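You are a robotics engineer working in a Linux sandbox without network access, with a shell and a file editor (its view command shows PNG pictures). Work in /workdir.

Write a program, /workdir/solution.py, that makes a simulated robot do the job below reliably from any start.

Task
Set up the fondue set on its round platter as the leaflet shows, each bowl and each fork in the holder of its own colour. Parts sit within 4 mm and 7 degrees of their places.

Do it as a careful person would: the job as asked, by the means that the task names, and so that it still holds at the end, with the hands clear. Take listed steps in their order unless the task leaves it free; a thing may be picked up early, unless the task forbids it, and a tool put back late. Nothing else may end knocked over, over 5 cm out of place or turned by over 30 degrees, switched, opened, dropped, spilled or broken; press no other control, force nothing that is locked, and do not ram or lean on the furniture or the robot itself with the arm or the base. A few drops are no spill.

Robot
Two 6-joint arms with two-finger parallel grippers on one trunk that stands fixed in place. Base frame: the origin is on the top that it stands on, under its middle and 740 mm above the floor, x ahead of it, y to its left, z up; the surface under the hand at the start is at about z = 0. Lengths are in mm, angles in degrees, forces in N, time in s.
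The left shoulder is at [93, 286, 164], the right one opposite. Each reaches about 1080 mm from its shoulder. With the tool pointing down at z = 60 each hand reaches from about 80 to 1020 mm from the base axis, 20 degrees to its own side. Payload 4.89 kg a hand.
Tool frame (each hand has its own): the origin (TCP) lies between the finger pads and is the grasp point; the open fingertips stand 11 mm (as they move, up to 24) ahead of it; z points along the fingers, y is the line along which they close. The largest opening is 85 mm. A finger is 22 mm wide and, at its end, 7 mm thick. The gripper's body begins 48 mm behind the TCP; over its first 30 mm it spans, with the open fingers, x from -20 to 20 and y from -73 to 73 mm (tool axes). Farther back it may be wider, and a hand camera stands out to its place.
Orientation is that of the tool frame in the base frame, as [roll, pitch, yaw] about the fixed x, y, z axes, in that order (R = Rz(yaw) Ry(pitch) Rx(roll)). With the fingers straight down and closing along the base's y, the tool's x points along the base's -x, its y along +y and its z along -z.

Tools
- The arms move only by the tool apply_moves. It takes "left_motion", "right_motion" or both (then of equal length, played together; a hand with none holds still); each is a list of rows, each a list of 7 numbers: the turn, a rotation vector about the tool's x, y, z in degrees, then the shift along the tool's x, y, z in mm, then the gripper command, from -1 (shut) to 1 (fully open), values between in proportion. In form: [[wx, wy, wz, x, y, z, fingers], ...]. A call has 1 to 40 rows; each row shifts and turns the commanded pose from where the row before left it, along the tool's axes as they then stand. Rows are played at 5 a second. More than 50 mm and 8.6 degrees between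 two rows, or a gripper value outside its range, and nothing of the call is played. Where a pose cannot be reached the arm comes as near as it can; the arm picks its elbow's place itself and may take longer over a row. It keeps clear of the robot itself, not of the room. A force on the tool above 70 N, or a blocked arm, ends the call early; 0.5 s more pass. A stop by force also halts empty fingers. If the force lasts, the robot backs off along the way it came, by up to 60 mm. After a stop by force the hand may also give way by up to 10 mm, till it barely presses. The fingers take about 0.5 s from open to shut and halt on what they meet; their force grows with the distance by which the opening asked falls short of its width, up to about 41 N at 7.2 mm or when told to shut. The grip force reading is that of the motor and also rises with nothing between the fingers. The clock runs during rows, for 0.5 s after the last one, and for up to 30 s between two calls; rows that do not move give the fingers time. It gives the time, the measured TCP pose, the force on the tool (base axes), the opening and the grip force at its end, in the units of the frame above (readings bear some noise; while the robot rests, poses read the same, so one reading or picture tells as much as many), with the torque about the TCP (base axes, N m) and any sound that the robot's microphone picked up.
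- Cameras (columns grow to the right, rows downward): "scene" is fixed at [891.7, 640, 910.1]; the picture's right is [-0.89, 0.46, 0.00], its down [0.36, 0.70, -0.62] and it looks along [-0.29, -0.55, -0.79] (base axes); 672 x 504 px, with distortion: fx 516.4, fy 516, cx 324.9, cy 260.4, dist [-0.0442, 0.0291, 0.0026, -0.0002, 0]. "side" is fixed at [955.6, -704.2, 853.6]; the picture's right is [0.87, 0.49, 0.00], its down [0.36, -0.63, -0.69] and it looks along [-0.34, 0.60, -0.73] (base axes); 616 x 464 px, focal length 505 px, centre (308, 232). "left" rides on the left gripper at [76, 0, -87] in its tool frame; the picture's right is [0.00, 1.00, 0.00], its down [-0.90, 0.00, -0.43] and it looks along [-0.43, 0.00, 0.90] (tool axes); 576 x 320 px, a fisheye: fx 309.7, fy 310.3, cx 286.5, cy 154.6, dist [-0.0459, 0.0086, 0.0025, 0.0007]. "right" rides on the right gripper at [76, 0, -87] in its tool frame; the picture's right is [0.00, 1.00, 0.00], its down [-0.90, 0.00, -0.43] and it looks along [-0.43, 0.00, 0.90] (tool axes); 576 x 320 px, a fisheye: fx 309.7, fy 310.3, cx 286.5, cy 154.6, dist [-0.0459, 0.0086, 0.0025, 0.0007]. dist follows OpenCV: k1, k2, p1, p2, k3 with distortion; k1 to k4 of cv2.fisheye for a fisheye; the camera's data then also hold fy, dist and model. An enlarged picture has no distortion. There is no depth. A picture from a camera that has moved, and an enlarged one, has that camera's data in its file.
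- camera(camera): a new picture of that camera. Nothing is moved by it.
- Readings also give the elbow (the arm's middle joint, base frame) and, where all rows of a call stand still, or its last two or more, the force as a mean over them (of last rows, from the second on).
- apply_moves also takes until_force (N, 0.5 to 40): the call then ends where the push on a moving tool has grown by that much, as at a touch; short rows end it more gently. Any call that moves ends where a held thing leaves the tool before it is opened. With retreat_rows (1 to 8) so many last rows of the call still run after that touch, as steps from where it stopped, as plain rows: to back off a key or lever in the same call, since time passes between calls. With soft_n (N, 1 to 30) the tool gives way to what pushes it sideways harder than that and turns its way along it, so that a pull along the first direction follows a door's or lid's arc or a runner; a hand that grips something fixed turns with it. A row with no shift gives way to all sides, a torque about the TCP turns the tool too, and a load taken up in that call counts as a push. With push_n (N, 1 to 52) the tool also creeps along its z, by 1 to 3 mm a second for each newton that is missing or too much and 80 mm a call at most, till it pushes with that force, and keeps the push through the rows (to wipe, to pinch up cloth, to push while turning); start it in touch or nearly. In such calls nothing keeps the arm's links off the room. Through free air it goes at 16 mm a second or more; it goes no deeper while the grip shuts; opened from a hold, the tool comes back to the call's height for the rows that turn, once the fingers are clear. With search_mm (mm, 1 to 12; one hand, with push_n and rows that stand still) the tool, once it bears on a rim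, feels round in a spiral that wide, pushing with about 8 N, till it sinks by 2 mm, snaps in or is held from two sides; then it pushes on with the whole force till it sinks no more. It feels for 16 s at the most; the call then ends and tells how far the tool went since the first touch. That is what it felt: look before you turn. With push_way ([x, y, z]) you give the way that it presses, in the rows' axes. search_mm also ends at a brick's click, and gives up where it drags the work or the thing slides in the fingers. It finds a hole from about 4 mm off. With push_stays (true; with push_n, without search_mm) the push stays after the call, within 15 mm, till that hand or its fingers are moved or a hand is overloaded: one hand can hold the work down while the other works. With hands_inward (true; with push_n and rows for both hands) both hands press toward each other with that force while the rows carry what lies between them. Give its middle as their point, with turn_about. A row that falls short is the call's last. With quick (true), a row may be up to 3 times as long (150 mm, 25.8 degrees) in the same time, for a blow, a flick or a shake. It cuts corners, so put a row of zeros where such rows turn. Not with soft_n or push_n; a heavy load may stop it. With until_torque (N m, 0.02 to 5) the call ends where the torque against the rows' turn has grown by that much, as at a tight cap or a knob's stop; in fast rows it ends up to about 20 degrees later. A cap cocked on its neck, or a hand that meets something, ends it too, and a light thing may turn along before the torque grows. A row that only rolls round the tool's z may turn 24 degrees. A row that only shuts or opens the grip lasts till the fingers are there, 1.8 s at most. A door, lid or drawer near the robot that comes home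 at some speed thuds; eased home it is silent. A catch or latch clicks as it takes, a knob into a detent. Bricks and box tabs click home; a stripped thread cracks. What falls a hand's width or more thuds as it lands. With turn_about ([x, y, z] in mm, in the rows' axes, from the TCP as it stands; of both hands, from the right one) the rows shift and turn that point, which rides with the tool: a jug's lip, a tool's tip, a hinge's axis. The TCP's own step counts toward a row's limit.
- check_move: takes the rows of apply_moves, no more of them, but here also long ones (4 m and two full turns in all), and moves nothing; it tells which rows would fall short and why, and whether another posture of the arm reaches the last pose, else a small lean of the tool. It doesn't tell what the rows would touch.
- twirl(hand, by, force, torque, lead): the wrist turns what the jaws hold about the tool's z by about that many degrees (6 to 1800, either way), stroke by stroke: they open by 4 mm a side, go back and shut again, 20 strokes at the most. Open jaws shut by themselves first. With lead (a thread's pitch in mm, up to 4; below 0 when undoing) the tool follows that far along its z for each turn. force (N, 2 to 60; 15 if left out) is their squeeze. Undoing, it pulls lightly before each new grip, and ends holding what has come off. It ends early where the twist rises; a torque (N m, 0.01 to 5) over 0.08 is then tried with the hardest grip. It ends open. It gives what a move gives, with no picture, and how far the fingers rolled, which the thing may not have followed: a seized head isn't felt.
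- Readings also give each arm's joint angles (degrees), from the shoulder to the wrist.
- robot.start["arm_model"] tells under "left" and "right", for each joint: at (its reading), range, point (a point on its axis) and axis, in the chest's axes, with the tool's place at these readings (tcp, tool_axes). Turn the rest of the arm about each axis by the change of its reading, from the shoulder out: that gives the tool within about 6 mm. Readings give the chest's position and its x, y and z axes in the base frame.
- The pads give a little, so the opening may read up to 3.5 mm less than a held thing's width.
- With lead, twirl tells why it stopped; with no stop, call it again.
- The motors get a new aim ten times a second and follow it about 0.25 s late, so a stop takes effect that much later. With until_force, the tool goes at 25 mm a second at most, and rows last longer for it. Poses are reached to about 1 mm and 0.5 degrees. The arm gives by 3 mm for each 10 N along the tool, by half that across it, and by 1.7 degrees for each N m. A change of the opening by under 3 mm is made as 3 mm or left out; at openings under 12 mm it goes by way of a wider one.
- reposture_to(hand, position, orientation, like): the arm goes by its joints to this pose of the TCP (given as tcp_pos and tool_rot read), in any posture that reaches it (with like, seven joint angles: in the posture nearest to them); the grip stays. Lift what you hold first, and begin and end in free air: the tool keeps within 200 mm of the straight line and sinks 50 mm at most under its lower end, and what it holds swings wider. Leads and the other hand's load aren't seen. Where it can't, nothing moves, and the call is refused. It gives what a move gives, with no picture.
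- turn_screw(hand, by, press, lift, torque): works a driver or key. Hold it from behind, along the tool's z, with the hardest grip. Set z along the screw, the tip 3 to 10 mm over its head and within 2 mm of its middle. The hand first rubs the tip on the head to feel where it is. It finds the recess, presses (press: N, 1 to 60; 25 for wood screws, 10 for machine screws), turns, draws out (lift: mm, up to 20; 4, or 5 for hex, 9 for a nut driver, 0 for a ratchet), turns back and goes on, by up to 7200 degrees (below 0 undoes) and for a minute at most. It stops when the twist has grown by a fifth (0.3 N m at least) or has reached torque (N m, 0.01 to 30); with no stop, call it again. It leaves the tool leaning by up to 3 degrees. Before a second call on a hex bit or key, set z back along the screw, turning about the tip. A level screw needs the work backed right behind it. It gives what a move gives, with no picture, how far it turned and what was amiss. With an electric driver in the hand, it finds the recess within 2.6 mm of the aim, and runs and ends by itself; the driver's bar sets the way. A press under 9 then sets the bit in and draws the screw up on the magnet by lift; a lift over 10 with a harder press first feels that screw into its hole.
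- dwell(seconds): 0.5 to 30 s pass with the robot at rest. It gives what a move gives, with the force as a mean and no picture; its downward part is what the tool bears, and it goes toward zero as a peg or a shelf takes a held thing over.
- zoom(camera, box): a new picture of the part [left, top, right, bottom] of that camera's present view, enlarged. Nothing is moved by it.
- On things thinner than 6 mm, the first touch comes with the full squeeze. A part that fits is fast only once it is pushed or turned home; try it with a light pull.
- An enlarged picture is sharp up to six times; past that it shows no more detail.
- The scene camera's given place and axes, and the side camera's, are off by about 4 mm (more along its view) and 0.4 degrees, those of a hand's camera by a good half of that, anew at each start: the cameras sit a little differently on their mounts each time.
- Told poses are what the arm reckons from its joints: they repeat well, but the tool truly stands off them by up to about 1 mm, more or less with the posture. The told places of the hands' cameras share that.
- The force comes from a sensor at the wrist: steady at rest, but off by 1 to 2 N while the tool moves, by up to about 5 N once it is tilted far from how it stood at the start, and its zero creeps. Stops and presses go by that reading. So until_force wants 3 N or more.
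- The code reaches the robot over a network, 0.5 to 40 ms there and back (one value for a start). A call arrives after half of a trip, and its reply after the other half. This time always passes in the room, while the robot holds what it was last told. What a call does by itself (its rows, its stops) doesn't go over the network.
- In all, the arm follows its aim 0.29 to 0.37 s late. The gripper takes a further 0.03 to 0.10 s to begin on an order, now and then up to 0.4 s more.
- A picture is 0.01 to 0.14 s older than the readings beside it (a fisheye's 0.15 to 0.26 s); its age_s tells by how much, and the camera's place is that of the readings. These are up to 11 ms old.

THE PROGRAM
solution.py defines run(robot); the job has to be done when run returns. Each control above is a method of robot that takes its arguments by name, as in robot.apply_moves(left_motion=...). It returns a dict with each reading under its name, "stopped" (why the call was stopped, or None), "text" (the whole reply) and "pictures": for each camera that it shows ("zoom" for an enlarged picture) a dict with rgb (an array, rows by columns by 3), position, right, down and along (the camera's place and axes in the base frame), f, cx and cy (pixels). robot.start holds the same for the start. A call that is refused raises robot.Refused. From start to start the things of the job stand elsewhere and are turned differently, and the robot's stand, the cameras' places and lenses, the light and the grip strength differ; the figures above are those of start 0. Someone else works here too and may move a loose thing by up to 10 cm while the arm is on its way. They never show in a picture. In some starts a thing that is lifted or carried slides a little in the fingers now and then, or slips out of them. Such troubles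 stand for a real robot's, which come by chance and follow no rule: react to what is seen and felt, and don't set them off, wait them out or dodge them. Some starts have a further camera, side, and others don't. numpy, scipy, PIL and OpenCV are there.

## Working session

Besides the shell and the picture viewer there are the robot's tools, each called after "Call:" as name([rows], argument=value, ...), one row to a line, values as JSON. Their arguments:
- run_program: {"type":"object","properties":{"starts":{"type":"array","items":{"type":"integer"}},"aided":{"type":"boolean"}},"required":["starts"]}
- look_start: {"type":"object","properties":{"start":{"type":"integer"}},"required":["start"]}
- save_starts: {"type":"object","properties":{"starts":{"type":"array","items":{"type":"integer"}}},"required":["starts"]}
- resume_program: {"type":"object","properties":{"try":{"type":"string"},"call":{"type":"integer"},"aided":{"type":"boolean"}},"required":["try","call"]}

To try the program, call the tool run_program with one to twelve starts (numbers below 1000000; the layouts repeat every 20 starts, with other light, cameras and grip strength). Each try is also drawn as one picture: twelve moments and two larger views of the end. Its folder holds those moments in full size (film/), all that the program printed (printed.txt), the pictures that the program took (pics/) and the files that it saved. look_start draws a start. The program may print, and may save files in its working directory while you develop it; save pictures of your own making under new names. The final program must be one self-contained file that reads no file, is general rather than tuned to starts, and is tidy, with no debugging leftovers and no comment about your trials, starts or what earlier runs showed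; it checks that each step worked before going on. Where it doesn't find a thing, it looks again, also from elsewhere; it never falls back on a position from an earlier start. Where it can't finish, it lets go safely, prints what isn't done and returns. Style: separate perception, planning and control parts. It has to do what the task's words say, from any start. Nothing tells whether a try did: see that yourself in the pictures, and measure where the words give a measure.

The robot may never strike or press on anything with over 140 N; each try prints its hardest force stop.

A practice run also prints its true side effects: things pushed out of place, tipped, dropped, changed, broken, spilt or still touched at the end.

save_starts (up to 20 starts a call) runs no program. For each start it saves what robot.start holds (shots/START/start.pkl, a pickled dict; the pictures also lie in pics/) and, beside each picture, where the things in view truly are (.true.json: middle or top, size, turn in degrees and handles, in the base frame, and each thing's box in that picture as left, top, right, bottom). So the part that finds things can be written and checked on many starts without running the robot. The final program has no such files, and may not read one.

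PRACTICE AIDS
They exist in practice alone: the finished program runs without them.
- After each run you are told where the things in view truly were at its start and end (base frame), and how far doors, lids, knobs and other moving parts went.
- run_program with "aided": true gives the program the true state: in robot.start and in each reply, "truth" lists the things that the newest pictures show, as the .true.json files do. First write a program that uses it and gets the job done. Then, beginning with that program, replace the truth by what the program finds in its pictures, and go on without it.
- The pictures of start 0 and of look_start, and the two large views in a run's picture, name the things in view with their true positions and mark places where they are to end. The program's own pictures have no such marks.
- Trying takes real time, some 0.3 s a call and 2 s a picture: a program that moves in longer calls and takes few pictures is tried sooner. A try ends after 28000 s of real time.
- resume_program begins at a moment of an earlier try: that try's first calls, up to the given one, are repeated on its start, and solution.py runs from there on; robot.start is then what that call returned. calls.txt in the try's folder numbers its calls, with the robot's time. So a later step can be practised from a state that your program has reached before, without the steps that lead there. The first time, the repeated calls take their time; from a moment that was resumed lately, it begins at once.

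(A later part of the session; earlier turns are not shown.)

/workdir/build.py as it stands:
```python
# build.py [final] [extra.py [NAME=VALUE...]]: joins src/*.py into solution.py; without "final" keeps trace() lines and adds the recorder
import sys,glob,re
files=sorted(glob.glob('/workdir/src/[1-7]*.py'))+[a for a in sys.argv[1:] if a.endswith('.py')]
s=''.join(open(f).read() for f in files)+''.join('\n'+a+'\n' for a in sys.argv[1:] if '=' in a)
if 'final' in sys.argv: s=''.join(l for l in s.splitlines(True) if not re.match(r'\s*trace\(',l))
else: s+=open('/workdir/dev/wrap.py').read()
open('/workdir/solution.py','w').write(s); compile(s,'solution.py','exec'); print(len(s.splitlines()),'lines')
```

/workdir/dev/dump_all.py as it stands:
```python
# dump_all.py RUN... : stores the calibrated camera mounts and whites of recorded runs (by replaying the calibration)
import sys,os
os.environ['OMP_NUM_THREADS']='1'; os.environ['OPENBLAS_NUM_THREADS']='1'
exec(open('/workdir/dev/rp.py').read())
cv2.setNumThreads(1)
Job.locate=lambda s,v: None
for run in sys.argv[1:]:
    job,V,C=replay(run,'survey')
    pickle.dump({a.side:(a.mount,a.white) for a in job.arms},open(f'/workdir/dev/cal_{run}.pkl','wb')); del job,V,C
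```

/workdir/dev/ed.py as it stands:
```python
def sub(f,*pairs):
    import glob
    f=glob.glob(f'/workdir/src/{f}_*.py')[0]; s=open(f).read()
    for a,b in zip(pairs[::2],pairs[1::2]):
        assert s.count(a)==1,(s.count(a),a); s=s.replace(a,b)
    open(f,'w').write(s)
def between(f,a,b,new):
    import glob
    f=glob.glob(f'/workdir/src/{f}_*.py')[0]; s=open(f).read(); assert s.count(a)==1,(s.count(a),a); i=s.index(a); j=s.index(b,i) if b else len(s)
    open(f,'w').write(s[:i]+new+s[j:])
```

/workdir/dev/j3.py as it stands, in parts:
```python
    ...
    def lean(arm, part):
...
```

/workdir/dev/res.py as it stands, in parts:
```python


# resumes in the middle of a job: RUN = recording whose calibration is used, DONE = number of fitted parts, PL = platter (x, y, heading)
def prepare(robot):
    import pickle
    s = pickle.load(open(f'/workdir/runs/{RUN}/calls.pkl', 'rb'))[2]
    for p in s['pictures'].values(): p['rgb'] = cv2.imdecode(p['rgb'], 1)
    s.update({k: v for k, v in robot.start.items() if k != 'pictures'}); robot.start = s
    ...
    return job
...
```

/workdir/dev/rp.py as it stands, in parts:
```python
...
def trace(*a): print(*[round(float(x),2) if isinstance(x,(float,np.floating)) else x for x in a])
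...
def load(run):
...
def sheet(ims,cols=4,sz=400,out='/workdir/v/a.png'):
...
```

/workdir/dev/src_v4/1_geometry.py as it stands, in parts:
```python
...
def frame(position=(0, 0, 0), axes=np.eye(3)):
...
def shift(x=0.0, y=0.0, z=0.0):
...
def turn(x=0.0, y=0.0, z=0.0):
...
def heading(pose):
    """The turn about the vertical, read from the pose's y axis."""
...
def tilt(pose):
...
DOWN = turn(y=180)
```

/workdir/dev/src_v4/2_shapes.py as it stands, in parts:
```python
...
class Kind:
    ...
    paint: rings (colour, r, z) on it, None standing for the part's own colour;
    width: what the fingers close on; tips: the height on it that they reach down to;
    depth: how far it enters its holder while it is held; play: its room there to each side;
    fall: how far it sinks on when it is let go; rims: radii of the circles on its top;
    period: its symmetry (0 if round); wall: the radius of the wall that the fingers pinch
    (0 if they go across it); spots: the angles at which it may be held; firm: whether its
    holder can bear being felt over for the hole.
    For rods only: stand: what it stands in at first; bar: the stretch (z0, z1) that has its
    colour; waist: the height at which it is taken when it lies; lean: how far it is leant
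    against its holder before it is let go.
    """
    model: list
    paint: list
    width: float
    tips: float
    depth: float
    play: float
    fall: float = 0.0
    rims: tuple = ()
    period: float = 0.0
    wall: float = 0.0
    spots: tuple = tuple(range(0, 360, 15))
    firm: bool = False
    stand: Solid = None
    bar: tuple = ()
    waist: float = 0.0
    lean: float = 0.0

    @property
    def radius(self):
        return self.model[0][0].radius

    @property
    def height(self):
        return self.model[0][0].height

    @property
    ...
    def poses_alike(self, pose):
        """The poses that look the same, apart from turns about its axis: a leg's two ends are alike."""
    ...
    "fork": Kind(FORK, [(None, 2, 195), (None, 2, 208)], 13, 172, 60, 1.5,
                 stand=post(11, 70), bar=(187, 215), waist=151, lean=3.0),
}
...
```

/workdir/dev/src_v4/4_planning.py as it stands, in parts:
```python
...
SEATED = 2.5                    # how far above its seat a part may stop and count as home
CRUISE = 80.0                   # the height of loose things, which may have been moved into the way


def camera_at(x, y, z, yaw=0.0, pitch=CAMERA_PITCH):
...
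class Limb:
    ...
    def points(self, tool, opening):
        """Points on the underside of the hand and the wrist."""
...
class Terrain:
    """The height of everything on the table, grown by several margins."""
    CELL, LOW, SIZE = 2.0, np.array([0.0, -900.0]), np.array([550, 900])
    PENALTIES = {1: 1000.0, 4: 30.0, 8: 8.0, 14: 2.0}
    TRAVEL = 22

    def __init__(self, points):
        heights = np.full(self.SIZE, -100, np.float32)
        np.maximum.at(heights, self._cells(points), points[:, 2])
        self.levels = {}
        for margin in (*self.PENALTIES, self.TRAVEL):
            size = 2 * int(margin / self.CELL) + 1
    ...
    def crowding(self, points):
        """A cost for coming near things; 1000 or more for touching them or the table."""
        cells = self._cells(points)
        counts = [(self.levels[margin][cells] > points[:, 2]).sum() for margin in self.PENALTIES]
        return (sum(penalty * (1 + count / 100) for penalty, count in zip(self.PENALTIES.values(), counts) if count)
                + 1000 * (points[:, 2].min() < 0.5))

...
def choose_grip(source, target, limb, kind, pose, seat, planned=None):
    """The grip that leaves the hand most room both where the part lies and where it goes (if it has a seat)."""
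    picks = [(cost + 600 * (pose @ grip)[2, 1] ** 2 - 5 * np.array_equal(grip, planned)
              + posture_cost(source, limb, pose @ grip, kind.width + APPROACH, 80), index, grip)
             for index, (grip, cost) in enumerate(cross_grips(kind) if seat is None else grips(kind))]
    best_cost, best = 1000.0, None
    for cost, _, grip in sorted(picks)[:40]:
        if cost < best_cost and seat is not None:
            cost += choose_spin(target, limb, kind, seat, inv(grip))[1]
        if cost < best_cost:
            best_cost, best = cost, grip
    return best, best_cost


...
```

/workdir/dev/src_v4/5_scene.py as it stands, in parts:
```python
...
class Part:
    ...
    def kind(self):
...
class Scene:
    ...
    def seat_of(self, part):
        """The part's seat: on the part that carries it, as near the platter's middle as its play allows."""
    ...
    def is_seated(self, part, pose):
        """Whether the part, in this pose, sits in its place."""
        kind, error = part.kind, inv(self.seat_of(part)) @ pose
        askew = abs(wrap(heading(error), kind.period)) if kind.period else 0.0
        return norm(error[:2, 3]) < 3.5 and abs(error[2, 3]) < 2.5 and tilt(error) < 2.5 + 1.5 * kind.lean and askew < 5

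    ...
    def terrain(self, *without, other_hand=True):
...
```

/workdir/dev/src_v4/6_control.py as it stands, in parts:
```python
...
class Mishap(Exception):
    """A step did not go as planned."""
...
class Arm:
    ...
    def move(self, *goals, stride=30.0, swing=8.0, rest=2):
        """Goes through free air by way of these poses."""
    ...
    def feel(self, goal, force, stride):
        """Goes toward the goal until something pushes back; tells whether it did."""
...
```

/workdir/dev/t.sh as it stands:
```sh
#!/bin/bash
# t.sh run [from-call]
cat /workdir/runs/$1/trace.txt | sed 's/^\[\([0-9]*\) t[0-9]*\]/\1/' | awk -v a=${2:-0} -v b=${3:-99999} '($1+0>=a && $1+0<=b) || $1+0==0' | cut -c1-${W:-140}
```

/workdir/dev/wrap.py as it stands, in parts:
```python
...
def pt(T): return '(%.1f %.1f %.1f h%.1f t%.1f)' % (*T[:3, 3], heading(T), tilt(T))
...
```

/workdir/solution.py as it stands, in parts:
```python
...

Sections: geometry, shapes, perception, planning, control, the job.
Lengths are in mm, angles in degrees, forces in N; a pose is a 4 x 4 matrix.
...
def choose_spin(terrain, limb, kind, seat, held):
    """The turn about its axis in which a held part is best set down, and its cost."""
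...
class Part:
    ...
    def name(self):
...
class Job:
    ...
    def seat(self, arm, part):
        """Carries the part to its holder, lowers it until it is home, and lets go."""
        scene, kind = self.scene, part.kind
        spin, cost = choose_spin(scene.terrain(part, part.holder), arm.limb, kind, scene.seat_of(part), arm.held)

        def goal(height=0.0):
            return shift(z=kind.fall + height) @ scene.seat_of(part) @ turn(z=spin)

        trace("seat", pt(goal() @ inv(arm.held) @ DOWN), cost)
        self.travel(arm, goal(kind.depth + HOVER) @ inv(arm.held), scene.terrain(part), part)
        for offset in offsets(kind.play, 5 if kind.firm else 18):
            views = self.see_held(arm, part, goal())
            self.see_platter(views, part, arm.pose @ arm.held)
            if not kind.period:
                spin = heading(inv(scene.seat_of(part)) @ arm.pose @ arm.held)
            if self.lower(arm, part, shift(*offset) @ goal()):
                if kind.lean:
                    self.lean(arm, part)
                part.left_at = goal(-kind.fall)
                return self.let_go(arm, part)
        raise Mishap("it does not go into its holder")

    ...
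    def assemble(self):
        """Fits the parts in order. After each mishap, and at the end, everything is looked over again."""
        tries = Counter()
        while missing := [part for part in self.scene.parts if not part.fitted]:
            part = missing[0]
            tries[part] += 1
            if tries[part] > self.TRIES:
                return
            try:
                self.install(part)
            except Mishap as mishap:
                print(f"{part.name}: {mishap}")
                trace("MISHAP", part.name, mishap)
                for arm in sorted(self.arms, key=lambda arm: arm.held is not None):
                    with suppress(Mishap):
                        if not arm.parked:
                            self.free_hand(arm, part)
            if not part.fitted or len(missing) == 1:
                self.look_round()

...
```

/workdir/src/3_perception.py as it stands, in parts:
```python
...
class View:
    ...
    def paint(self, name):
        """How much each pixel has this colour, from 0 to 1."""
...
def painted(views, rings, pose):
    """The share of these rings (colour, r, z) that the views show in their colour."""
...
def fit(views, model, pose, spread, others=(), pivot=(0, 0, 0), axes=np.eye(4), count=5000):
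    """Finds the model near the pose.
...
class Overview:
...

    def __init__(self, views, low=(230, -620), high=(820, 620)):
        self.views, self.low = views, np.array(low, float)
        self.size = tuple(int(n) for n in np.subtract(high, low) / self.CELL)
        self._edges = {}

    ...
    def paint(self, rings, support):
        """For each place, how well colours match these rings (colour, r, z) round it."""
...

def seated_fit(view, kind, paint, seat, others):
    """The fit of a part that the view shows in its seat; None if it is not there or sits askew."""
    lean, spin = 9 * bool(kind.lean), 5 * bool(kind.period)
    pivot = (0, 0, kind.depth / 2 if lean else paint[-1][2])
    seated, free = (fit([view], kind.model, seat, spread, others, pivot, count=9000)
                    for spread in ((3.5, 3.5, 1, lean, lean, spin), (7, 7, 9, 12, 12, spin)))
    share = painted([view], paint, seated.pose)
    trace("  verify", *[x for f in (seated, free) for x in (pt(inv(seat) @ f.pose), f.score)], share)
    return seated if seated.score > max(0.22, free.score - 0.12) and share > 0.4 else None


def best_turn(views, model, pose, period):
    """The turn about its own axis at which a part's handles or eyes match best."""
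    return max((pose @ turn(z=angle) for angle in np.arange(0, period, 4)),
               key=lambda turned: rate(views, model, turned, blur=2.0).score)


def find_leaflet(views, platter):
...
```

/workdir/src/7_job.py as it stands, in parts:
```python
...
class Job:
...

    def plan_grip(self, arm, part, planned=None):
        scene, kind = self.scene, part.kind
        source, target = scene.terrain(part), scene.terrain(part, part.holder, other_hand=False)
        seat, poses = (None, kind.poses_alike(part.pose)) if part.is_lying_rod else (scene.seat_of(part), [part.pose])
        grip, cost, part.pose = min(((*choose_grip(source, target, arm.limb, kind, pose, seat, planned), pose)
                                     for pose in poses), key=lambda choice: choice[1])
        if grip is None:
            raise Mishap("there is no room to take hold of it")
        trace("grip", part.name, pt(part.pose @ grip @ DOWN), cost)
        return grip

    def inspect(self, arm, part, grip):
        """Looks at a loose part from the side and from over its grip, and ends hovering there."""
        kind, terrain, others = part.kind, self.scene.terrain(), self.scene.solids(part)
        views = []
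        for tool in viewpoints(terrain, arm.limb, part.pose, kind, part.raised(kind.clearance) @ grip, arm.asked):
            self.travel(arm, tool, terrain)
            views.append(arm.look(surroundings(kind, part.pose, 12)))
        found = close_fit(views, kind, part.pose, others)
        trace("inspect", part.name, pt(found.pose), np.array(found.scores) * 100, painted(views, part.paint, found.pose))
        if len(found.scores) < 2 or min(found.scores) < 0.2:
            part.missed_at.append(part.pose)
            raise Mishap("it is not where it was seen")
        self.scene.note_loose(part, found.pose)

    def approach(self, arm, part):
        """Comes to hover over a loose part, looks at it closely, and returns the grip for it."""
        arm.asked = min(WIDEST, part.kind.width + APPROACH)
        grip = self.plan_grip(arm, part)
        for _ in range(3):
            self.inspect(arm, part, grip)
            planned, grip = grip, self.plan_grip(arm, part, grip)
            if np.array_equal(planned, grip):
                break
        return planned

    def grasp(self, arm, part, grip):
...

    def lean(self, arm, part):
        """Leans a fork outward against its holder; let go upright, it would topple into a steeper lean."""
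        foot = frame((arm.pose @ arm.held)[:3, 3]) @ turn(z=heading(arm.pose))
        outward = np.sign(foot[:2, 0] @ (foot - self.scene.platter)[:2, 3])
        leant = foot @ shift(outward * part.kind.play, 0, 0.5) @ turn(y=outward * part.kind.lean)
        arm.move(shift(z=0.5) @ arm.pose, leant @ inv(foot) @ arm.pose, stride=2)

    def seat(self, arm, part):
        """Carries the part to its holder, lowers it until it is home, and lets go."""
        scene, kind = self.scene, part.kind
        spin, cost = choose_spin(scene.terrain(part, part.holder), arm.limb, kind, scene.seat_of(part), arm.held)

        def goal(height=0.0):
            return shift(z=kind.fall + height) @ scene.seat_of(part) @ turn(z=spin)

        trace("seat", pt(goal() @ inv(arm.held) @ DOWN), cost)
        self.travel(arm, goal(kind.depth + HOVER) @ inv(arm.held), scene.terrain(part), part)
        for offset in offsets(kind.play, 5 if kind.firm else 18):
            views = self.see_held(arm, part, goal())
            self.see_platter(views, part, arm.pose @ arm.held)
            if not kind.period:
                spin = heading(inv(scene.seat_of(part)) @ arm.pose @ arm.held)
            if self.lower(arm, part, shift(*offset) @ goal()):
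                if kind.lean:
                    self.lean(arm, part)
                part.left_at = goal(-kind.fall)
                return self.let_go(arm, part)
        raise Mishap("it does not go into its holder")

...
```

View /workdir/v/a.png

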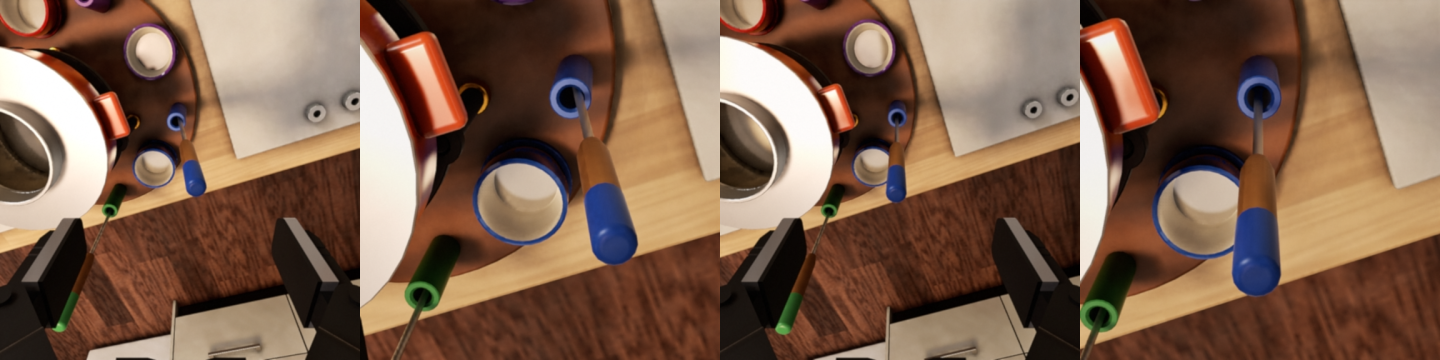

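```bash
cd /workdir && cat > /tmp/e.py <<'E'
exec(open('/workdir/dev/ed.py').read())
sub(2,'''    colour; waist: the height at which it is taken when it lies; lean: how far it is leant
    against its holder before it is let go.
''','''    colour; waist: the height at which it is taken when it lies; lean: how far it is leant
    against its holder before it is let go; slant: the most that it may stand aslant there.
''','''    lean: float = 0.0
''','''    lean: float = 0.0
    slant: float = 2.5
''','waist=151, lean=3.0)','waist=151, lean=2.4, slant=6.1)')
sub(5,'''tilt(error) < 2.5 + 1.5 * kind.lean and askew < 5''','''tilt(error) < kind.slant and askew < 5''')
between(3,'def seated_fit(','def best_turn(','''def seated_fit(view, kind, paint, seat, others):
    """The fit of a part that the view shows in its seat; None if it is not there or sits askew."""
    spin = 5 * bool(kind.period)
    if kind.lean:
        seated = fit([view], kind.model, seat, (3.5, 3.5, 1, 9, 9, 0), others, (0, 0, kind.depth / 2), count=9000)
        askew = tilt(seated.pose) > kind.slant
    else:
        seated, free = (fit([view], kind.model, seat, spread, others, (0, 0, paint[-1][2]))
                        for spread in ((3.5, 3.5, 1, 0, 0, spin), (7, 7, 9, 12, 12, spin)))
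        trace("  free", pt(inv(seat) @ free.pose), free.score)
        askew = free.score > seated.score + 0.12
    share = painted([view], paint, seated.pose)
    trace("  verify", pt(inv(seat) @ seated.pose), seated.score, share)
    return seated if seated.score > 0.22 and share > 0.4 and not askew else None


''')
between(7,'    def lean(self','    def seat(self','''    def lean(self, arm, part):
        """Rests a fork against the rim of its holder, on its foot; let go upright, it would topple and skid."""
        foot = frame((arm.pose @ arm.held)[:3, 3]) @ turn(z=heading(arm.pose))
        outward = np.sign(foot[:2, 1] @ (foot - self.scene.platter)[:2, 3])
        leant = foot @ shift(y=outward * (part.kind.play + 0.9)) @ turn(x=-outward * part.kind.lean)
        arm.move(shift(z=1.5) @ arm.pose, shift(z=1.5) @ leant @ inv(foot) @ arm.pose, stride=2)
        arm.feel(shift(z=-8) @ arm.pose, 4, 1)

''')
E
python3 /tmp/e.py; W=170 sh dev/t.sh 025_start13 160 215;  W=170 sh dev/t.sh 025_start6 245 300 | grep -v there
```

```text
161 lifted 14.1
161 seat (563.8 66.3 89.5 h-75.5 t9.5) 0.11
164   held [ 0.  -0.2 -0. ] [-0.1 -0.3  0. ] 0.53 [ 0.4 -0.2 -0.4] [-0.1 -0.6  0. ] 0.52
164   platter (530.4 4.7 -0.0 h-0.1 t0.0) [41.5 41.9]
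166     gap True [ 0.3 -0.2  0.2]
171   platter (530.4 4.8 -0.0 h-0.0 t0.0) [43.1 40.7]
171   verify (0.0 0.1 -0.0 h-0.0 t0.0) 0.62 (-0.1 0.2 0.2 h-0.0 t0.2) 0.62 0.99
173 grip trivet (634.6 -321.0 39.0 h-0.0 t0.0) 0.1
177 inspect trivet (634.5 -254.5 12.0 h0.3 t0.0) [39.  35.2] 0.99
177 grip trivet (634.9 -321.0 38.1 h0.3 t0.0) -4.9
179 at grip True [-0.3  0.  -6.1]
179 MISHAP trivet the fingers met something on the way down
212 stock (530.1 5.3 -0.0 h-0.1 t0.0) 0.42
212   spot guard (465.3 354.9 13.1 h-0.0 t0.0) 0.4 1.0 (466.3 348.7 4.1 h0.0 t0.0) 0.22 1.0
212   spot trivet (578.6 -240.8 12.8 h1.5 t0.0) 0.49 0.96
212   spot pan (474.9 -364.4 11.9 h45.0 t0.0) 0.52 0.86
212   spot red bowl (507.8 214.4 12.5 h0.0 t0.0) 0.54 0.9
212   spot yellow bowl (597.6 339.8 12.1 h-0.0 t0.0) 0.49 0.92
212   spot green bowl (680.8 214.2 12.2 h-0.0 t0.0) 0.47 0.92
212   spot blue bowl (324.6 171.3 -0.0 h-0.0 t0.0) 0.5 0.98
212   spot purple bowl (593.8 214.3 12.4 h-0.0 t0.0) 0.48 0.92
212   spot yellow fork (562.3 442.0 10.5 h0.0 t0.0) 0.36 0.99
212   spot red fork (638.2 441.8 11.3 h-0.0 t0.0) 0.39 0.99
212   spot green fork (715.9 441.0 7.4 h-0.0 t0.0) 0.42 0.98 (230.2 597.0 13.7 h0.0 t0.0) 0.22 0.82
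212   spot purple fork (678.1 441.2 5.7 h0.0 t0.0) 0.48 0.98
212   spot blue fork (600.4 441.7 10.6 h0.0 t0.0) 0.45 0.99
212   there? leg 0.48 5
212   there? leg 0.53 5
212   there? leg 0.47 6
212   there? crown 0.54 4
212 grip trivet (520.1 -209.1 38.8 h61.5 t0.0) 0.1
272 stock (538.7 5.7 -0.5 h0.2 t0.0) 0.4
272   spot guard (465.1 355.3 12.6 h-0.0 t0.0) 0.4 1.0 (466.9 348.6 3.6 h0.0 t0.0) 0.22 1.0
272   spot pan (527.1 -432.5 12.2 h84.6 t0.0) 0.49 0.89
272   spot green bowl (682.3 222.2 10.9 h-0.0 t0.0) 0.48 0.93
272   spot blue bowl (327.5 155.4 0.5 h0.0 t0.0) 0.57 0.97
272   spot purple bowl (593.7 214.3 11.4 h-0.0 t0.0) 0.47 0.95
272   spot yellow fork (561.1 442.1 6.0 h-0.0 t0.0) 0.4 0.99
272   spot red fork (637.9 441.9 10.6 h0.0 t0.0) 0.43 0.99
272   spot green fork (715.8 441.4 5.9 h-0.0 t0.0) 0.45 0.98
272   spot purple fork (675.6 442.3 10.3 h-0.0 t0.0) 0.51 0.98
272   spot blue fork (599.9 441.9 10.3 h-0.0 t0.0) 0.49 0.99
274 grip green bowl (682.3 222.2 47.1 h-30.0 t0.0) 42.71
278 inspect green bowl (681.2 221.7 12.0 h-0.0 t0.0) [61.2 62.2] 0.93
278 grip green bowl (681.2 221.7 48.2 h-30.0 t0.0) 37.71
280 at grip False [-0.3 -0.7 -0.4]
281   confirm (0.0 -0.1 0.4 h-0.0 t0.1) 0.6 0.92
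283 lifted 55.6
283 seat (634.7 -63.4 58.1 h-5.7 t0.0) 42.52
286   held [ 0.1 -0.2  0. ] [-0.  -0.1 -0. ] 0.51 [ 0.1 -0.2  0. ] [-0.1 -0.1 -0. ] 0.51
286   platter (538.6 5.5 -1.1 h0.3 t0.0) [35.6 31.2]
288     gap True [-0.1 -0.6  1.2]
293   platter (538.2 5.3 0.1 h0.4 t0.0) [37.9 51.1]
293   verify (-0.1 -0.3 0.1 h-0.0 t0.0) 0.59 (0.1 -0.4 -0.1 h-0.0 t0.3) 0.59 0.96
293 grip blue bowl (327.5 155.4 36.7 h-45.0 t0.0) 43.08
297 inspect blue bowl (326.8 155.0 0.0 h-0.0 t0.0) [63.2 64.6] 0.95
297 grip blue bowl (326.8 155.0 36.2 h-45.0 t0.0) 38.08
299 at grip False [-0.4  0.1  0.6]
300   confirm (0.3 -0.2 -0.4 h-0.0 t0.1) 0.63 0.92
```

```bash
cd /workdir && python3 dev/truth.py 021_start12 160 215 | cut -c1-220; sed -n 168,178p runs/021_start12/calls.txt; grep -n "stopped\|MISHAP" runs/021_start12/trace.txt | head; for r in 022_start1 025_start6; do python3 - $r <<'E'
import sys; exec(open('/workdir/dev/hl.py').read())
f=open(f'/workdir/runs/{sys.argv[1]}/calls.pkl','rb'); i=0; prev=[]
while True:
    try: n,kw,r=pickle.load(f)
    except Exception: break
    if r.get('stopped') and 'left the tool' in r['stopped']:
        s='left' if 'left_motion' in kw else 'right'
        print(sys.argv[1],i,r['time'],r[s+'_tcp_pos'],r['stopped'][:30],[(p['time'],p[s+'_tcp_pos']) for p in prev[-2:]])
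    if n=='apply_moves': prev.append({k:v for k,v in r.items() if k!='pictures'})
    i+=1
E
done
```

```text
168 leg (681, 338, 83) t0
169 leg (566, -57, 96) t0
172 leg (565, -55, 83) t0
173 leg (565, -54, 69) t1
187 leg (681, 384, 83) t0
188 leg (564, 62, 96) t0
191 leg (565, 62, 84) t0
192 leg (565, 63, 79) t1
193 leg (565, 62, 84) t2
200 leg (565, 62, 69) t3
201 crown (534, 8, 58) t0; cup (533, 8, 39) t0; leg (461, 54, 29) t90; leg (589, 15, 29) t90; leg (643, -11, 32) t85; platter (532, 7, 41) t0; tin (535, 8, 37) t0
202 leg (586, 15, 29) t90
168 323.6 s apply_moves
169 330.4 s apply_moves
170 330.5 s zoom
171 330.6 s zoom
172 333.0 s apply_moves
173 336.3 s apply_moves
174 337.8 s apply_moves
175 340.1 s apply_moves
176 341.8 s apply_moves
177 341.8 s zoom
178 341.9 s zoom
112:[205 t393] MISHAP leg it does not sit in its place
134:[236 t434] MISHAP leg there is no room to take hold of it
155:[271 t540] MISHAP leg there is no room to take hold of it
176:[304 t613] MISHAP leg there is no room to take hold of it
197:[337 t685] MISHAP leg there is no room to take hold of it
218:[370 t758] MISHAP leg there is no room to take hold of it
022_start1 143 298.5 [672.0, 306.4, 168.6] stopped in row 6 (left hand):  [(294.9, [681.4, 337.3, 79.9]), (296.6, [681.4, 337.3, 104.8])]
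022_start1 323 651.9 [595.0, 211.9, 138.1] stopped in row 4 (left hand):  [(648.8, [594.7, 211.9, 49.0]), (650.5, [594.7, 211.6, 68.4])]
025_start6 241 450.6 [680.4, 213.8, 137.5] stopped in row 5 (left hand):  [(448.0, [680.2, 213.9, 48.5]), (449.4, [680.6, 214.6, 68.1])]
```

```bash
cd /workdir && W=150 sh dev/t.sh 022_start1 140 215 | grep -E "leg|presented|gap|verify|MISHAP"; python3 dev/truth.py 022_start1 140 150 | cut -c1-200; python3 - <<'E'
exec(open('/workdir/dev/hl.py').read())
C=load('021_start12')
ims=[C[i][2]['pictures']['zoom']['rgb'] for i in range(203,236) if C[i][0]=='zoom']
sheet([ims[k] for k in (0,5,10,11)],4,400)
E
python3 dev/dump_all.py 021_start12 | tail -2; sed -n 203,208p runs/021_start12/calls.txt
```

```text
143 MISHAP leg the left hand fell short by 380 mm (stopped in row 6 (left hand): the held thing left the tool; the commanded pose is now the measured 
174   spot leg (682.3 337.6 12.3 h0.0 t0.0) 0.59 1.0 (682.7 383.4 11.9 h0.0 t0.0) 0.58 1.0
174   spot leg (682.7 383.4 11.9 h0.0 t0.0) 0.58 1.0
174   there? leg 0.44 4
176 grip leg (682.3 337.6 78.9 h60.0 t0.0) 0.32
180 inspect leg (681.8 337.1 13.0 h0.0 t0.0) [60.4 64.4] 1.0
180 grip leg (681.8 337.1 79.6 h60.0 t0.0) -4.68
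190     gap True [ 0.4 -0.4  0.8]
195   verify (-0.2 0.1 -0.1 h0.0 t0.0) 0.63 (-0.1 0.3 -0.4 h0.0 t0.1) 0.63 0.99
195 grip leg (682.7 380.6 78.8 h90.0 t10.0) 4.96
199 inspect leg (682.4 382.7 13.0 h0.0 t0.0) [67.5 61. ] 1.0
199 grip leg (682.4 379.9 79.8 h90.0 t10.0) -0.06
209     gap True [-0.3 -0.5  0.7]
214   verify (-0.2 -0.5 -0.1 h-0.0 t0.0) 0.59 (-0.3 -0.2 -0.2 h-0.0 t0.2) 0.59 0.99
143 bowl (680, 212, 30) t0; leg (679, 339, 59) t2
calibrated left (76.0 -1.5 -87.1 h89.9 t25.2) (529.7 5.0 0.0 h0.1 t0.0)
calibrated right (77.7 -0.5 -84.8 h90.0 t25.7) (530.2 5.1 0.0 h-0.1 t0.0)
203 393.1 s apply_moves
204 393.1 s zoom
205 393.2 s zoom
206 394.9 s apply_moves
207 396.2 s apply_moves
208 398.5 s apply_moves
```

View /workdir/v/a.png

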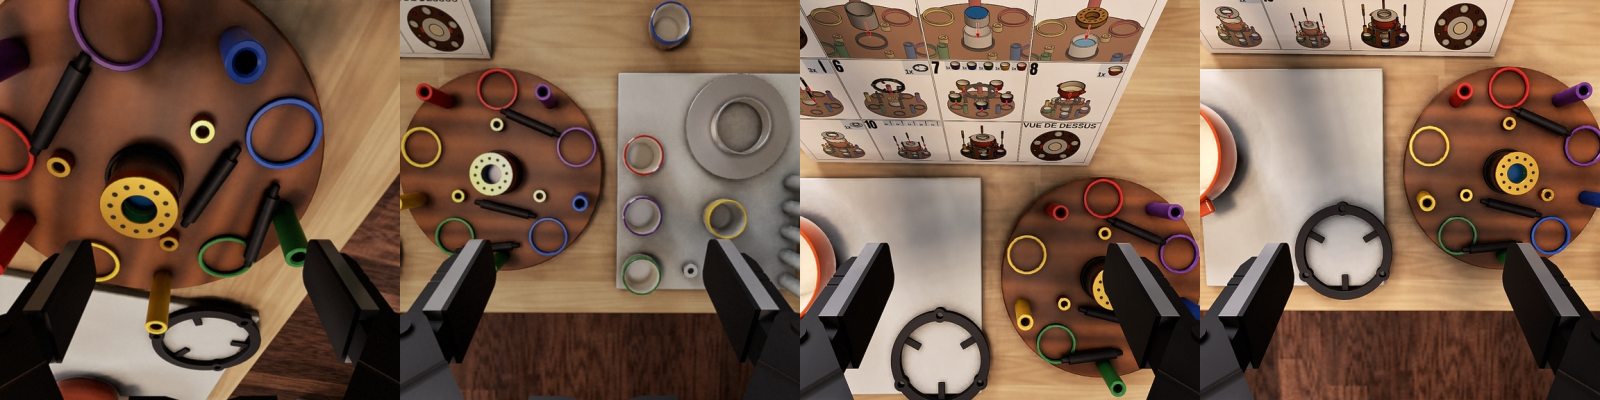

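```bash
cd /workdir && python3 build.py dev/res.py "RUN='021_start12'" DONE=3 "PL=(532,7,0)" UPTO=6 && sed -i "s/job.assemble = (lambda f.*/job.assemble = (lambda f: lambda: (job.scene.parts.__delitem__(slice(UPTO, None)), f()))(job.assemble)/" solution.py && python3 -c "compile(open('/workdir/solution.py').read(),'s','exec')"
```

```text
1850 lines
```

Call:
resume_program(try="021_start12", call=203, aided=true)

```text
start 12: the program ran to its end; ended at 1251 s after 440 calls; force stops 0; side effects: none; picture: runs/028_start12/film.png
truly, at the start (base frame, mm): fondue platter middle [530.0, 5.0, 41.0], turned 90.0 degrees; burner cup middle [421.0, -210.0, 29.0], turned 90.0 degrees; fuel gel tin middle [508.0, -207.0, 23.0], turned 90.0 degrees; burner crown middle [706.0, -450.0, 18.0], turned 31.0 degrees; trivet leg middle [680.0, 292.0, 59.0], turned 90.0 degrees; trivet leg middle [680.0, 338.0, 59.0], turned 90.0 degrees; trivet leg middle [680.0, 384.0, 59.0], turned 90.0 degrees; trivet ring middle [654.0, -233.0, 17.0], turned 91.0 degrees; fondue pan middle [508.0, -448.0, 48.0], turned -157.0 degrees; splash guard middle [465.0, 355.0, 25.0], turned 90.0 degrees; sauce bowl middle [507.0, 214.0, 30.0], turned 90.0 degrees; fondue fork middle [629.0, 442.0, 119.0], turned 90.0 degrees; sauce bowl middle [597.0, 334.0, 30.0], turned 126.0 degrees; fondue fork middle [553.0, 442.0, 119.0], turned 90.0 degrees; sauce bowl middle [680.0, 214.0, 30.0], turned 90.0 degrees; fondue fork middle [705.0, 442.0, 119.0], turned 90.0 degrees
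truly, at the end (base frame, mm): fondue platter middle [530.0, 8.0, 41.0], turned 90.0 degrees; burner cup middle [532.0, 8.0, 39.0], turned 136.0 degrees; fuel gel tin middle [533.0, 8.0, 37.0], turned 102.0 degrees; burner crown middle [532.0, 8.0, 58.0], turned 153.0 degrees; trivet leg middle [463.0, 7.0, 69.0], turned -48.0 degrees; trivet leg middle [564.0, -51.0, 69.0], turned 51.0 degrees; trivet leg middle [641.0, -11.0, 32.0], turned -166.0 degrees; trivet ring middle [654.0, -228.0, 17.0], turned 91.0 degrees; fondue pan middle [508.0, -448.0, 48.0], turned -157.0 degrees; splash guard middle [465.0, 355.0, 25.0], turned 90.0 degrees; sauce bowl middle [507.0, 214.0, 30.0], turned 90.0 degrees; fondue fork middle [629.0, 442.0, 119.0], turned 90.0 degrees; sauce bowl middle [597.0, 334.0, 30.0], turned 126.0 degrees; fondue fork middle [553.0, 442.0, 119.0], turned 90.0 degrees; sauce bowl middle [680.0, 214.0, 30.0], turned 90.0 degrees; fondue fork middle [705.0, 442.0, 119.0], turned 90.0 degrees
leg: there is no room to take hold of it
leg: there is no room to take hold of it
leg: it is not where it was seen
leg: it is no longer between the fingers
leg: it is no longer between the fingers
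leg: it is not where it was seen
leg: it is no longer between the fingers
leg: the right hand fell short by 1 mm (stopped in row 3 (right hand): the held thing left the tool; the commanded pose is now the measured one)
leg: it is not where it was seen
Not done: leg
calls 440 sim 1251.0 cpu 249
```

```bash
cd /workdir; W=170 sh dev/t.sh 028_start12 | grep -vE "spot (guard|pan|trivet|.* bowl|.* fork)|there|free" | head -90
```

```text
30 stock (532.6 7.5 -0.0 h0.2 t0.0) 0.43
30   spot leg (479.7 97.3 26.9 h-112.8 t89.6) 0.46 1.0 (575.2 -29.1 28.6 h76.2 t90.4) 0.46 1.0
30   spot leg (575.2 -29.1 28.6 h76.2 t90.4) 0.46 1.0 (596.5 59.4 19.3 h-103.5 t82.4) 0.39 0.99
30   spot leg (640.4 35.2 22.7 h-85.9 t80.6) 0.32 1.0 (640.5 47.3 15.6 h-87.0 t75.6) 0.3 1.0
63 stock (532.6 7.5 -0.0 h0.3 t0.0) 0.42
63   spot leg (597.4 60.4 27.1 h-103.9 t89.3) 0.46 1.0 (575.3 -29.0 28.3 h76.1 t90.7) 0.46 1.0
63   spot leg (478.3 96.9 22.3 h-111.6 t84.5) 0.38 1.0 (477.5 96.9 20.4 h-111.0 t82.8) 0.38 1.0
63   spot leg (710.7 -287.1 -3.9 h-168.7 t69.2) 0.2 1.0
96 stock (532.8 7.4 -0.0 h0.2 t0.0) 0.44
96   spot leg (479.8 97.1 29.0 h-112.8 t92.3) 0.39 1.0 (479.8 97.1 29.2 h-112.9 t92.7) 0.38 1.0
96   spot leg (381.3 609.9 46.9 h170.4 t106.4) 0.26 0.96 (293.7 623.7 22.9 h-8.0 t76.7) 0.26 0.96
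96   spot leg (575.5 -29.2 32.8 h76.6 t98.4) 0.35 0.98 (575.6 -29.2 33.0 h76.7 t98.5) 0.34 0.98
98 grip leg (471.0 76.1 47.8 h-144.8 t2.3) 76.38
102 inspect leg (479.3 96.6 28.5 h-112.8 t90.2) [41.2 49.5] 0.99
102 grip leg (470.8 76.2 48.2 h-144.8 t0.3) 67.88
104 at grip False [ 0.1 -0.4 -0.8]
105   confirm (-0.1 -0.4 -0.0 h0.0 t0.1) 0.27 0.98
108 lifted 13.6
109 presented (535.3 47.9 208.7 h-38.2 t0.1) [519.2  60.6 230.5]
109 grip leg (535.5 47.9 275.3 h-8.2 t0.1) 2.75
113 inspect leg (535.8 47.8 212.7 h-38.2 t3.1) [50.9 49.3] 1.0
113 grip leg (532.9 49.9 279.2 h-8.2 t3.1) -2.1
115 at grip False [0.  0.3 0.5]
116   confirm (-0.1 0.0 0.2 h0.0 t0.0) 0.45 0.99
120 seat (464.7 7.1 89.0 h45.0 t0.0) 0.0
123   held [0.1 0.1 0. ] [-0.  0. -0.] 0.48 [ 0.4  0.1 -0.2] [-0.  -0.1 -0. ] 0.48
123   platter (530.3 7.4 -0.1 h-0.0 t0.0) [36.  39.4]
125     gap True [ 0.3 -0.3 -0.5]
130   platter (530.3 7.6 -0.0 h-0.0 t0.0) [38.5 37.8]
130   verify (-0.1 -0.4 -0.2 h-0.0 t0.0) 0.59 0.99
132 grip leg (309.6 622.0 46.1 h-9.6 t16.4) 0.17
136 inspect leg (289.5 629.6 22.6 h-7.4 t75.6) [17.6  7.7] 0.25
136 MISHAP leg it is not where it was seen
167 stock (530.8 7.7 -0.0 h0.1 t0.0) 0.42
167   spot leg (574.0 -28.8 29.3 h76.0 t90.9) 0.44 1.0 (595.9 59.7 20.9 h-103.9 t83.5) 0.38 1.0
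167   spot leg (708.5 -298.2 0.7 h-178.4 t70.6) 0.22 0.99
169 grip leg (591.0 39.4 47.9 h-104.0 t0.9) 59.0
173 inspect leg (595.6 60.3 30.8 h-103.8 t90.9) [44.3 51.4] 1.0
173 grip leg (590.3 38.6 50.2 h-103.8 t0.9) 47.38
175 at grip False [-1.   0.9 -0.9]
176   confirm (0.4 0.1 0.0 h0.0 t0.1) 0.38 0.99
179 lifted 14.0
180 presented (536.6 48.2 206.9 h-38.5 t0.5) [520.6  61.1 230. ]
180 grip leg (537.2 48.3 273.5 h36.5 t0.5) 2.95
184 inspect leg (536.8 47.0 208.1 h-38.5 t0.0) [43.2 51.6] 0.99
184 grip leg (536.8 47.0 274.7 h36.5 t0.0) -2.23
186 at grip False [-0.1 -1.7  1. ]
187   confirm (0.5 0.0 -0.4 h-0.0 t0.4) 0.4 0.99
191 seat (564.9 -51.0 88.6 h75.2 t0.0) 0.11
194   held [0.4 0.1 0.6] [-0.1 -0.5 -0. ] 0.44 [-0.3  0.1  1.4] [-0.2 -0.2 -0. ] 0.45
194   platter (530.6 7.6 -0.3 h-0.1 t0.0) [27.4 33.4]
196     gap True [-0.2 -0.3  1.1]
201   platter (530.6 7.8 -0.2 h0.0 t0.0) [36.3 37. ]
201   verify (-0.3 -0.1 -0.1 h0.0 t0.0) 0.56 0.99
201 grip leg (649.1 -299.5 42.5 h1.6 t19.4) 0.05
205 inspect leg (622.2 -302.0 37.4 h3.4 t113.9) [28.7 21. ] 0.99
205 grip leg (650.3 -300.4 46.6 h3.4 t23.9) -4.99
207 at grip False [ 0.   0.2 -0.7]
208   confirm (-0.4 -0.0 0.6 h-0.0 t0.1) 0.19 0.99
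208 MISHAP leg it is no longer between the fingers
241 stock (530.9 7.6 -0.2 h0.1 t0.0) 0.42
241   spot leg (708.9 -296.5 2.7 h-176.7 t74.2) 0.2 1.0 (630.1 -170.9 10.6 h-0.0 t0.0) 0.21 0.9
241 grip leg (647.0 -300.1 40.8 h3.3 t15.8) 0.01
245 inspect leg (625.3 -302.1 32.1 h5.5 t109.1) [29.9 21.6] 0.99
245 grip leg (652.4 -299.6 43.6 h5.5 t19.1) -4.89
247 at grip False [-0.5 -0.6 -0.2]
248   confirm (0.4 0.1 -0.6 h0.0 t0.1) 0.22 0.99
248 MISHAP leg it is no longer between the fingers
281 stock (530.7 7.4 -0.2 h0.1 t0.0) 0.42
281   spot leg (360.7 611.1 44.4 h172.1 t103.6) 0.32 0.93 (273.4 625.4 19.1 h-10.7 t72.0) 0.31 0.93
283 grip leg (288.7 621.2 47.2 h-7.9 t13.6) 0.18
287 inspect leg (271.3 625.5 32.2 h-3.7 t79.2) [24.8 14. ] 0.25
287 MISHAP leg it is not where it was seen
318 stock (530.8 7.6 -0.2 h0.1 t0.0) 0.41
318   spot leg (709.3 -298.0 0.2 h-178.0 t69.9) 0.21 0.98 (624.6 -161.9 31.4 h-7.6 t108.3) 0.2 0.99
318 grip leg (650.4 -299.8 42.8 h2.0 t20.1) 0.03
322 inspect leg (620.1 -302.3 37.4 h3.7 t112.3) [27.2 21.2] 0.99
322 grip leg (647.9 -300.5 47.3 h3.7 t22.3) -4.98
324 at grip False [-1.   0.3  0.4]
325   confirm (-0.7 0.3 1.2 h-0.1 t0.1) 0.2 0.99
325 MISHAP leg it is no longer between the fingers
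358 stock (530.8 7.7 -0.2 h0.1 t0.0) 0.4
358   spot leg (625.4 -306.3 37.4 h11.6 t112.5) 0.2 0.99
358 grip leg (652.7 -300.7 47.3 h11.6 t22.5) 0.0
362 inspect leg (630.4 -304.7 35.4 h9.5 t112.1) [23.9 24.9] 0.99
362 grip leg (657.8 -299.9 45.5 h9.5 t22.1) -4.82
364 at grip False [-0.3 -0.   0.2]
365   confirm (-0.4 -0.1 0.5 h-0.0 t0.1) 0.22 0.99
368 MISHAP leg the right hand fell short by 1 mm (stopped in row 3 (right hand): the held thing left the tool; the commanded pose is now the measured one)
401 stock (530.9 7.8 -0.2 h0.1 t0.0) 0.41
```

```bash
cd /workdir && cat > /tmp/e.py <<'E'
exec(open('/workdir/dev/ed.py').read())
sub(4,'''    PENALTIES = {1: 1000.0, 4: 30.0, 8: 8.0, 14: 2.0}''','''    PENALTIES = {1: TOUCHING, 4: 30.0, 8: 8.0, 14: 2.0}''',
'''        """A cost for coming near things; 1000 or more for touching them or the table."""''','''        """A cost for coming near things or the table."""''',
'''                + 1000 * (points[:, 2].min() < 0.5))''','''                + TOUCHING * (points[:, 2].min() < 0.5))''',
'''CRUISE = 80.0                   # the height of loose things, which may have been moved into the way
''','''CRUISE = 80.0                   # the height of loose things, which may have been moved into the way
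TOUCHING = 1000.0               # the cost of a pose in which the hand would touch something
''',
'''    best_cost, best = 1000.0, None
''','''    best_cost, best = np.inf, None
''',
'''        if cost < best_cost and seat is not None:
''','''        if cost < min(best_cost, TOUCHING) and seat is not None:
''')
between(7,'    def plan_grip(','    def inspect(','''    def plan_grip(self, arm, part, planned=None):
        """The best grip on a loose part, and whether the hand has room for it."""
        scene, kind = self.scene, part.kind
        source, target = scene.terrain(part), scene.terrain(part, part.holder, other_hand=False)
        seat, poses = (None, kind.poses_alike(part.pose)) if part.is_lying_rod else (scene.seat_of(part), [part.pose])
        grip, cost, part.pose = min(((*choose_grip(source, target, arm.limb, kind, pose, seat, planned), pose)
                                     for pose in poses), key=lambda choice: choice[1])
        if grip is None:
            raise Mishap(f"the {arm.side} arm cannot reach it")
        trace("grip", part.name, pt(part.pose @ grip @ DOWN), cost)
        return grip, cost < TOUCHING

''')
sub(7,'''        grip = self.plan_grip(arm, part)
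        for _ in range(3):
            self.inspect(arm, part, grip)
            planned, grip = grip, self.plan_grip(arm, part, grip)
            if np.array_equal(planned, grip):
                break
        return planned
''','''        grip, _ = self.plan_grip(arm, part)
        for _ in range(4):
            self.inspect(arm, part, grip)
            planned, (grip, has_room) = grip, self.plan_grip(arm, part, grip)
            if has_room and np.array_equal(planned, grip):
                return grip
        raise Mishap("there is no room to take hold of it")
''')
sub(3,'low=(230, -620), high=(820, 620)','low=(230, -600), high=(820, 600)')
E
python3 /tmp/e.py; grep -h "grip " runs/025_start*/trace.txt | grep -v "at grip" | awk '{c=$NF; n=$4; if ($5=="bowl"||$5=="fork") n=$5; if (c>m[n]) m[n]=c} END {for (k in m) print k, m[k]}'; for s in 6 8 10 13 14 15; do grep -c inspect runs/025_start$s/trace.txt; done; python3 - <<'E'
exec(open('/workdir/dev/hl.py').read())
C=load('028_start12')
ims=[C[i][2]['pictures']['zoom']['rgb'] for i in (134,136,285,287)]
sheet(ims,4,330)
E
```

```text
pan 0.36
crown 51.55
guard 
trivet 0.12
tin 2.49
leg 5.0
cup 13.35
bowl 44.57
fork 
20
19
19
20
19
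19
```

View /workdir/v/a.png

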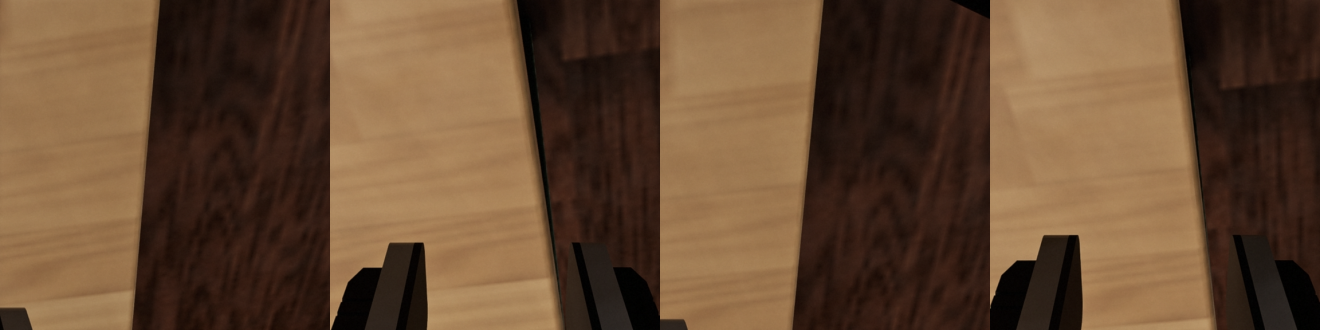

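```bash
cd /workdir && cat > /tmp/e.py <<'E'
exec(open('/workdir/dev/ed.py').read())
between(7,'    def plan_grip(','    def inspect(','''    def plan_grip(self, arm, part, planned=None):
        """The best grip on a loose part, and whether it is the planned one and leaves the hand room."""
        scene, kind, seen = self.scene, part.kind, part.pose
        source, target = scene.terrain(part), scene.terrain(part, part.holder, other_hand=False)
        seat, poses = (None, kind.poses_alike(seen)) if part.is_lying_rod else (scene.seat_of(part), [seen])
        choices = [(*choose_grip(source, target, arm.limb, kind, pose, seat, planned if pose is seen else None), pose)
                   for pose in poses]
        grip, cost, part.pose = min(choices, key=lambda choice: choice[1])
        if grip is None:
            raise Mishap(f"the {arm.side} arm cannot reach it")
        trace("grip", part.name, pt(part.pose @ grip @ DOWN), cost)
        return grip, part.pose is seen and np.array_equal(grip, planned) and cost < TOUCHING

''')
sub(7,'''            planned, (grip, has_room) = grip, self.plan_grip(arm, part, grip)
            if has_room and np.array_equal(planned, grip):
''','''            grip, settled = self.plan_grip(arm, part, grip)
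            if settled:
''',
'''        spin, cost = choose_spin(scene.terrain(part, part.holder), arm.limb, kind, scene.seat_of(part), arm.held)
''','''        spin, _ = choose_spin(scene.terrain(part, part.holder), arm.limb, kind, scene.seat_of(part), arm.held)
''','''pt(goal() @ inv(arm.held) @ DOWN), cost)''','''pt(goal() @ inv(arm.held) @ DOWN), _)''',
'''        """Fits the parts in order. After each mishap, and at the end, everything is looked over again."""
''','''        """Fits the parts in the leaflet's order; within one step, a part that gave trouble waits for the others.

        After each mishap, and at the end, everything is looked over again.
        """
''',
'''            part = missing[0]
''','''            part = min((part for part in missing if part.sort == missing[0].sort), key=lambda part: tries[part])
''')
sub(1,'Sections: geometry, shapes, perception, planning, control, the job.','Sections: geometry, shapes, perception, planning, the scene, control, the job.')
E
python3 /tmp/e.py; python3 build.py final; awk 'length>120 {print FILENAME": "FNR": "length}' solution.py; grep -n -B2 "^# ====" solution.py | grep -c "^[0-9]*-$"; grep -n "trace\|pt(" solution.py | head; python3 - <<'E'
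import ast,collections
src=open('/workdir/solution.py').read(); t=ast.parse(src)
loads=collections.Counter()
for n in ast.walk(t):
    if isinstance(n,ast.Name) and isinstance(n.ctx,ast.Load): loads[n.id]+=1
    if isinstance(n,ast.Attribute): loads[n.attr]+=isinstance(n.ctx,ast.Load)
for n in ast.walk(t):
    if isinstance(n,(ast.FunctionDef,ast.ClassDef)) and not loads[n.name] and not n.name.startswith('__'): print('unused def',n.name)
    if isinstance(n,ast.FunctionDef):
        st={x.id for x in ast.walk(n) if isinstance(x,ast.Name) and isinstance(x.ctx,ast.Store)}|{a.arg for a in n.args.args}
        ld={x.id for x in ast.walk(n) if isinstance(x,ast.Name) and isinstance(x.ctx,ast.Load)}
        if st-ld-{'_','self'}: print(n.name,st-ld-{'_','self'})
    if isinstance(n,(ast.Import,ast.ImportFrom)):
        for a in n.names:
            if not loads[a.asname or a.name]: print('unused import',a.name)
for n in t.body:
    if isinstance(n,ast.Assign):
        for x in ast.walk(n):
            if isinstance(x,ast.Name) and isinstance(x.ctx,ast.Store) and not loads[x.id]: print('unused const',x.id)
E
```

```text
1780 lines
11
```

```bash
cd /workdir && cat > dev/j4.py <<'E'


def run(robot):
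    job = prepare(robot); good = job.lean; n = [0]
    def lean(arm, part):
        n[0] += 1
        if n[0] > 2: return good(arm, part)
        foot = frame((arm.pose @ arm.held)[:3, 3]) @ turn(z=heading(arm.pose)); s = (1, -1)[n[0] - 1]
        arm.move(shift(z=0.5) @ arm.pose, foot @ shift(-2 * s, 0, 0.5) @ turn(y=5.5 * s) @ inv(foot) @ arm.pose, stride=2)
    job.lean = lean
    job.run()
E
python3 build.py dev/res.py dev/j4.py "RUN='025_start14'" DONE=14 "PL=(572.4,8,-2.2)"
```

```text
1865 lines
```

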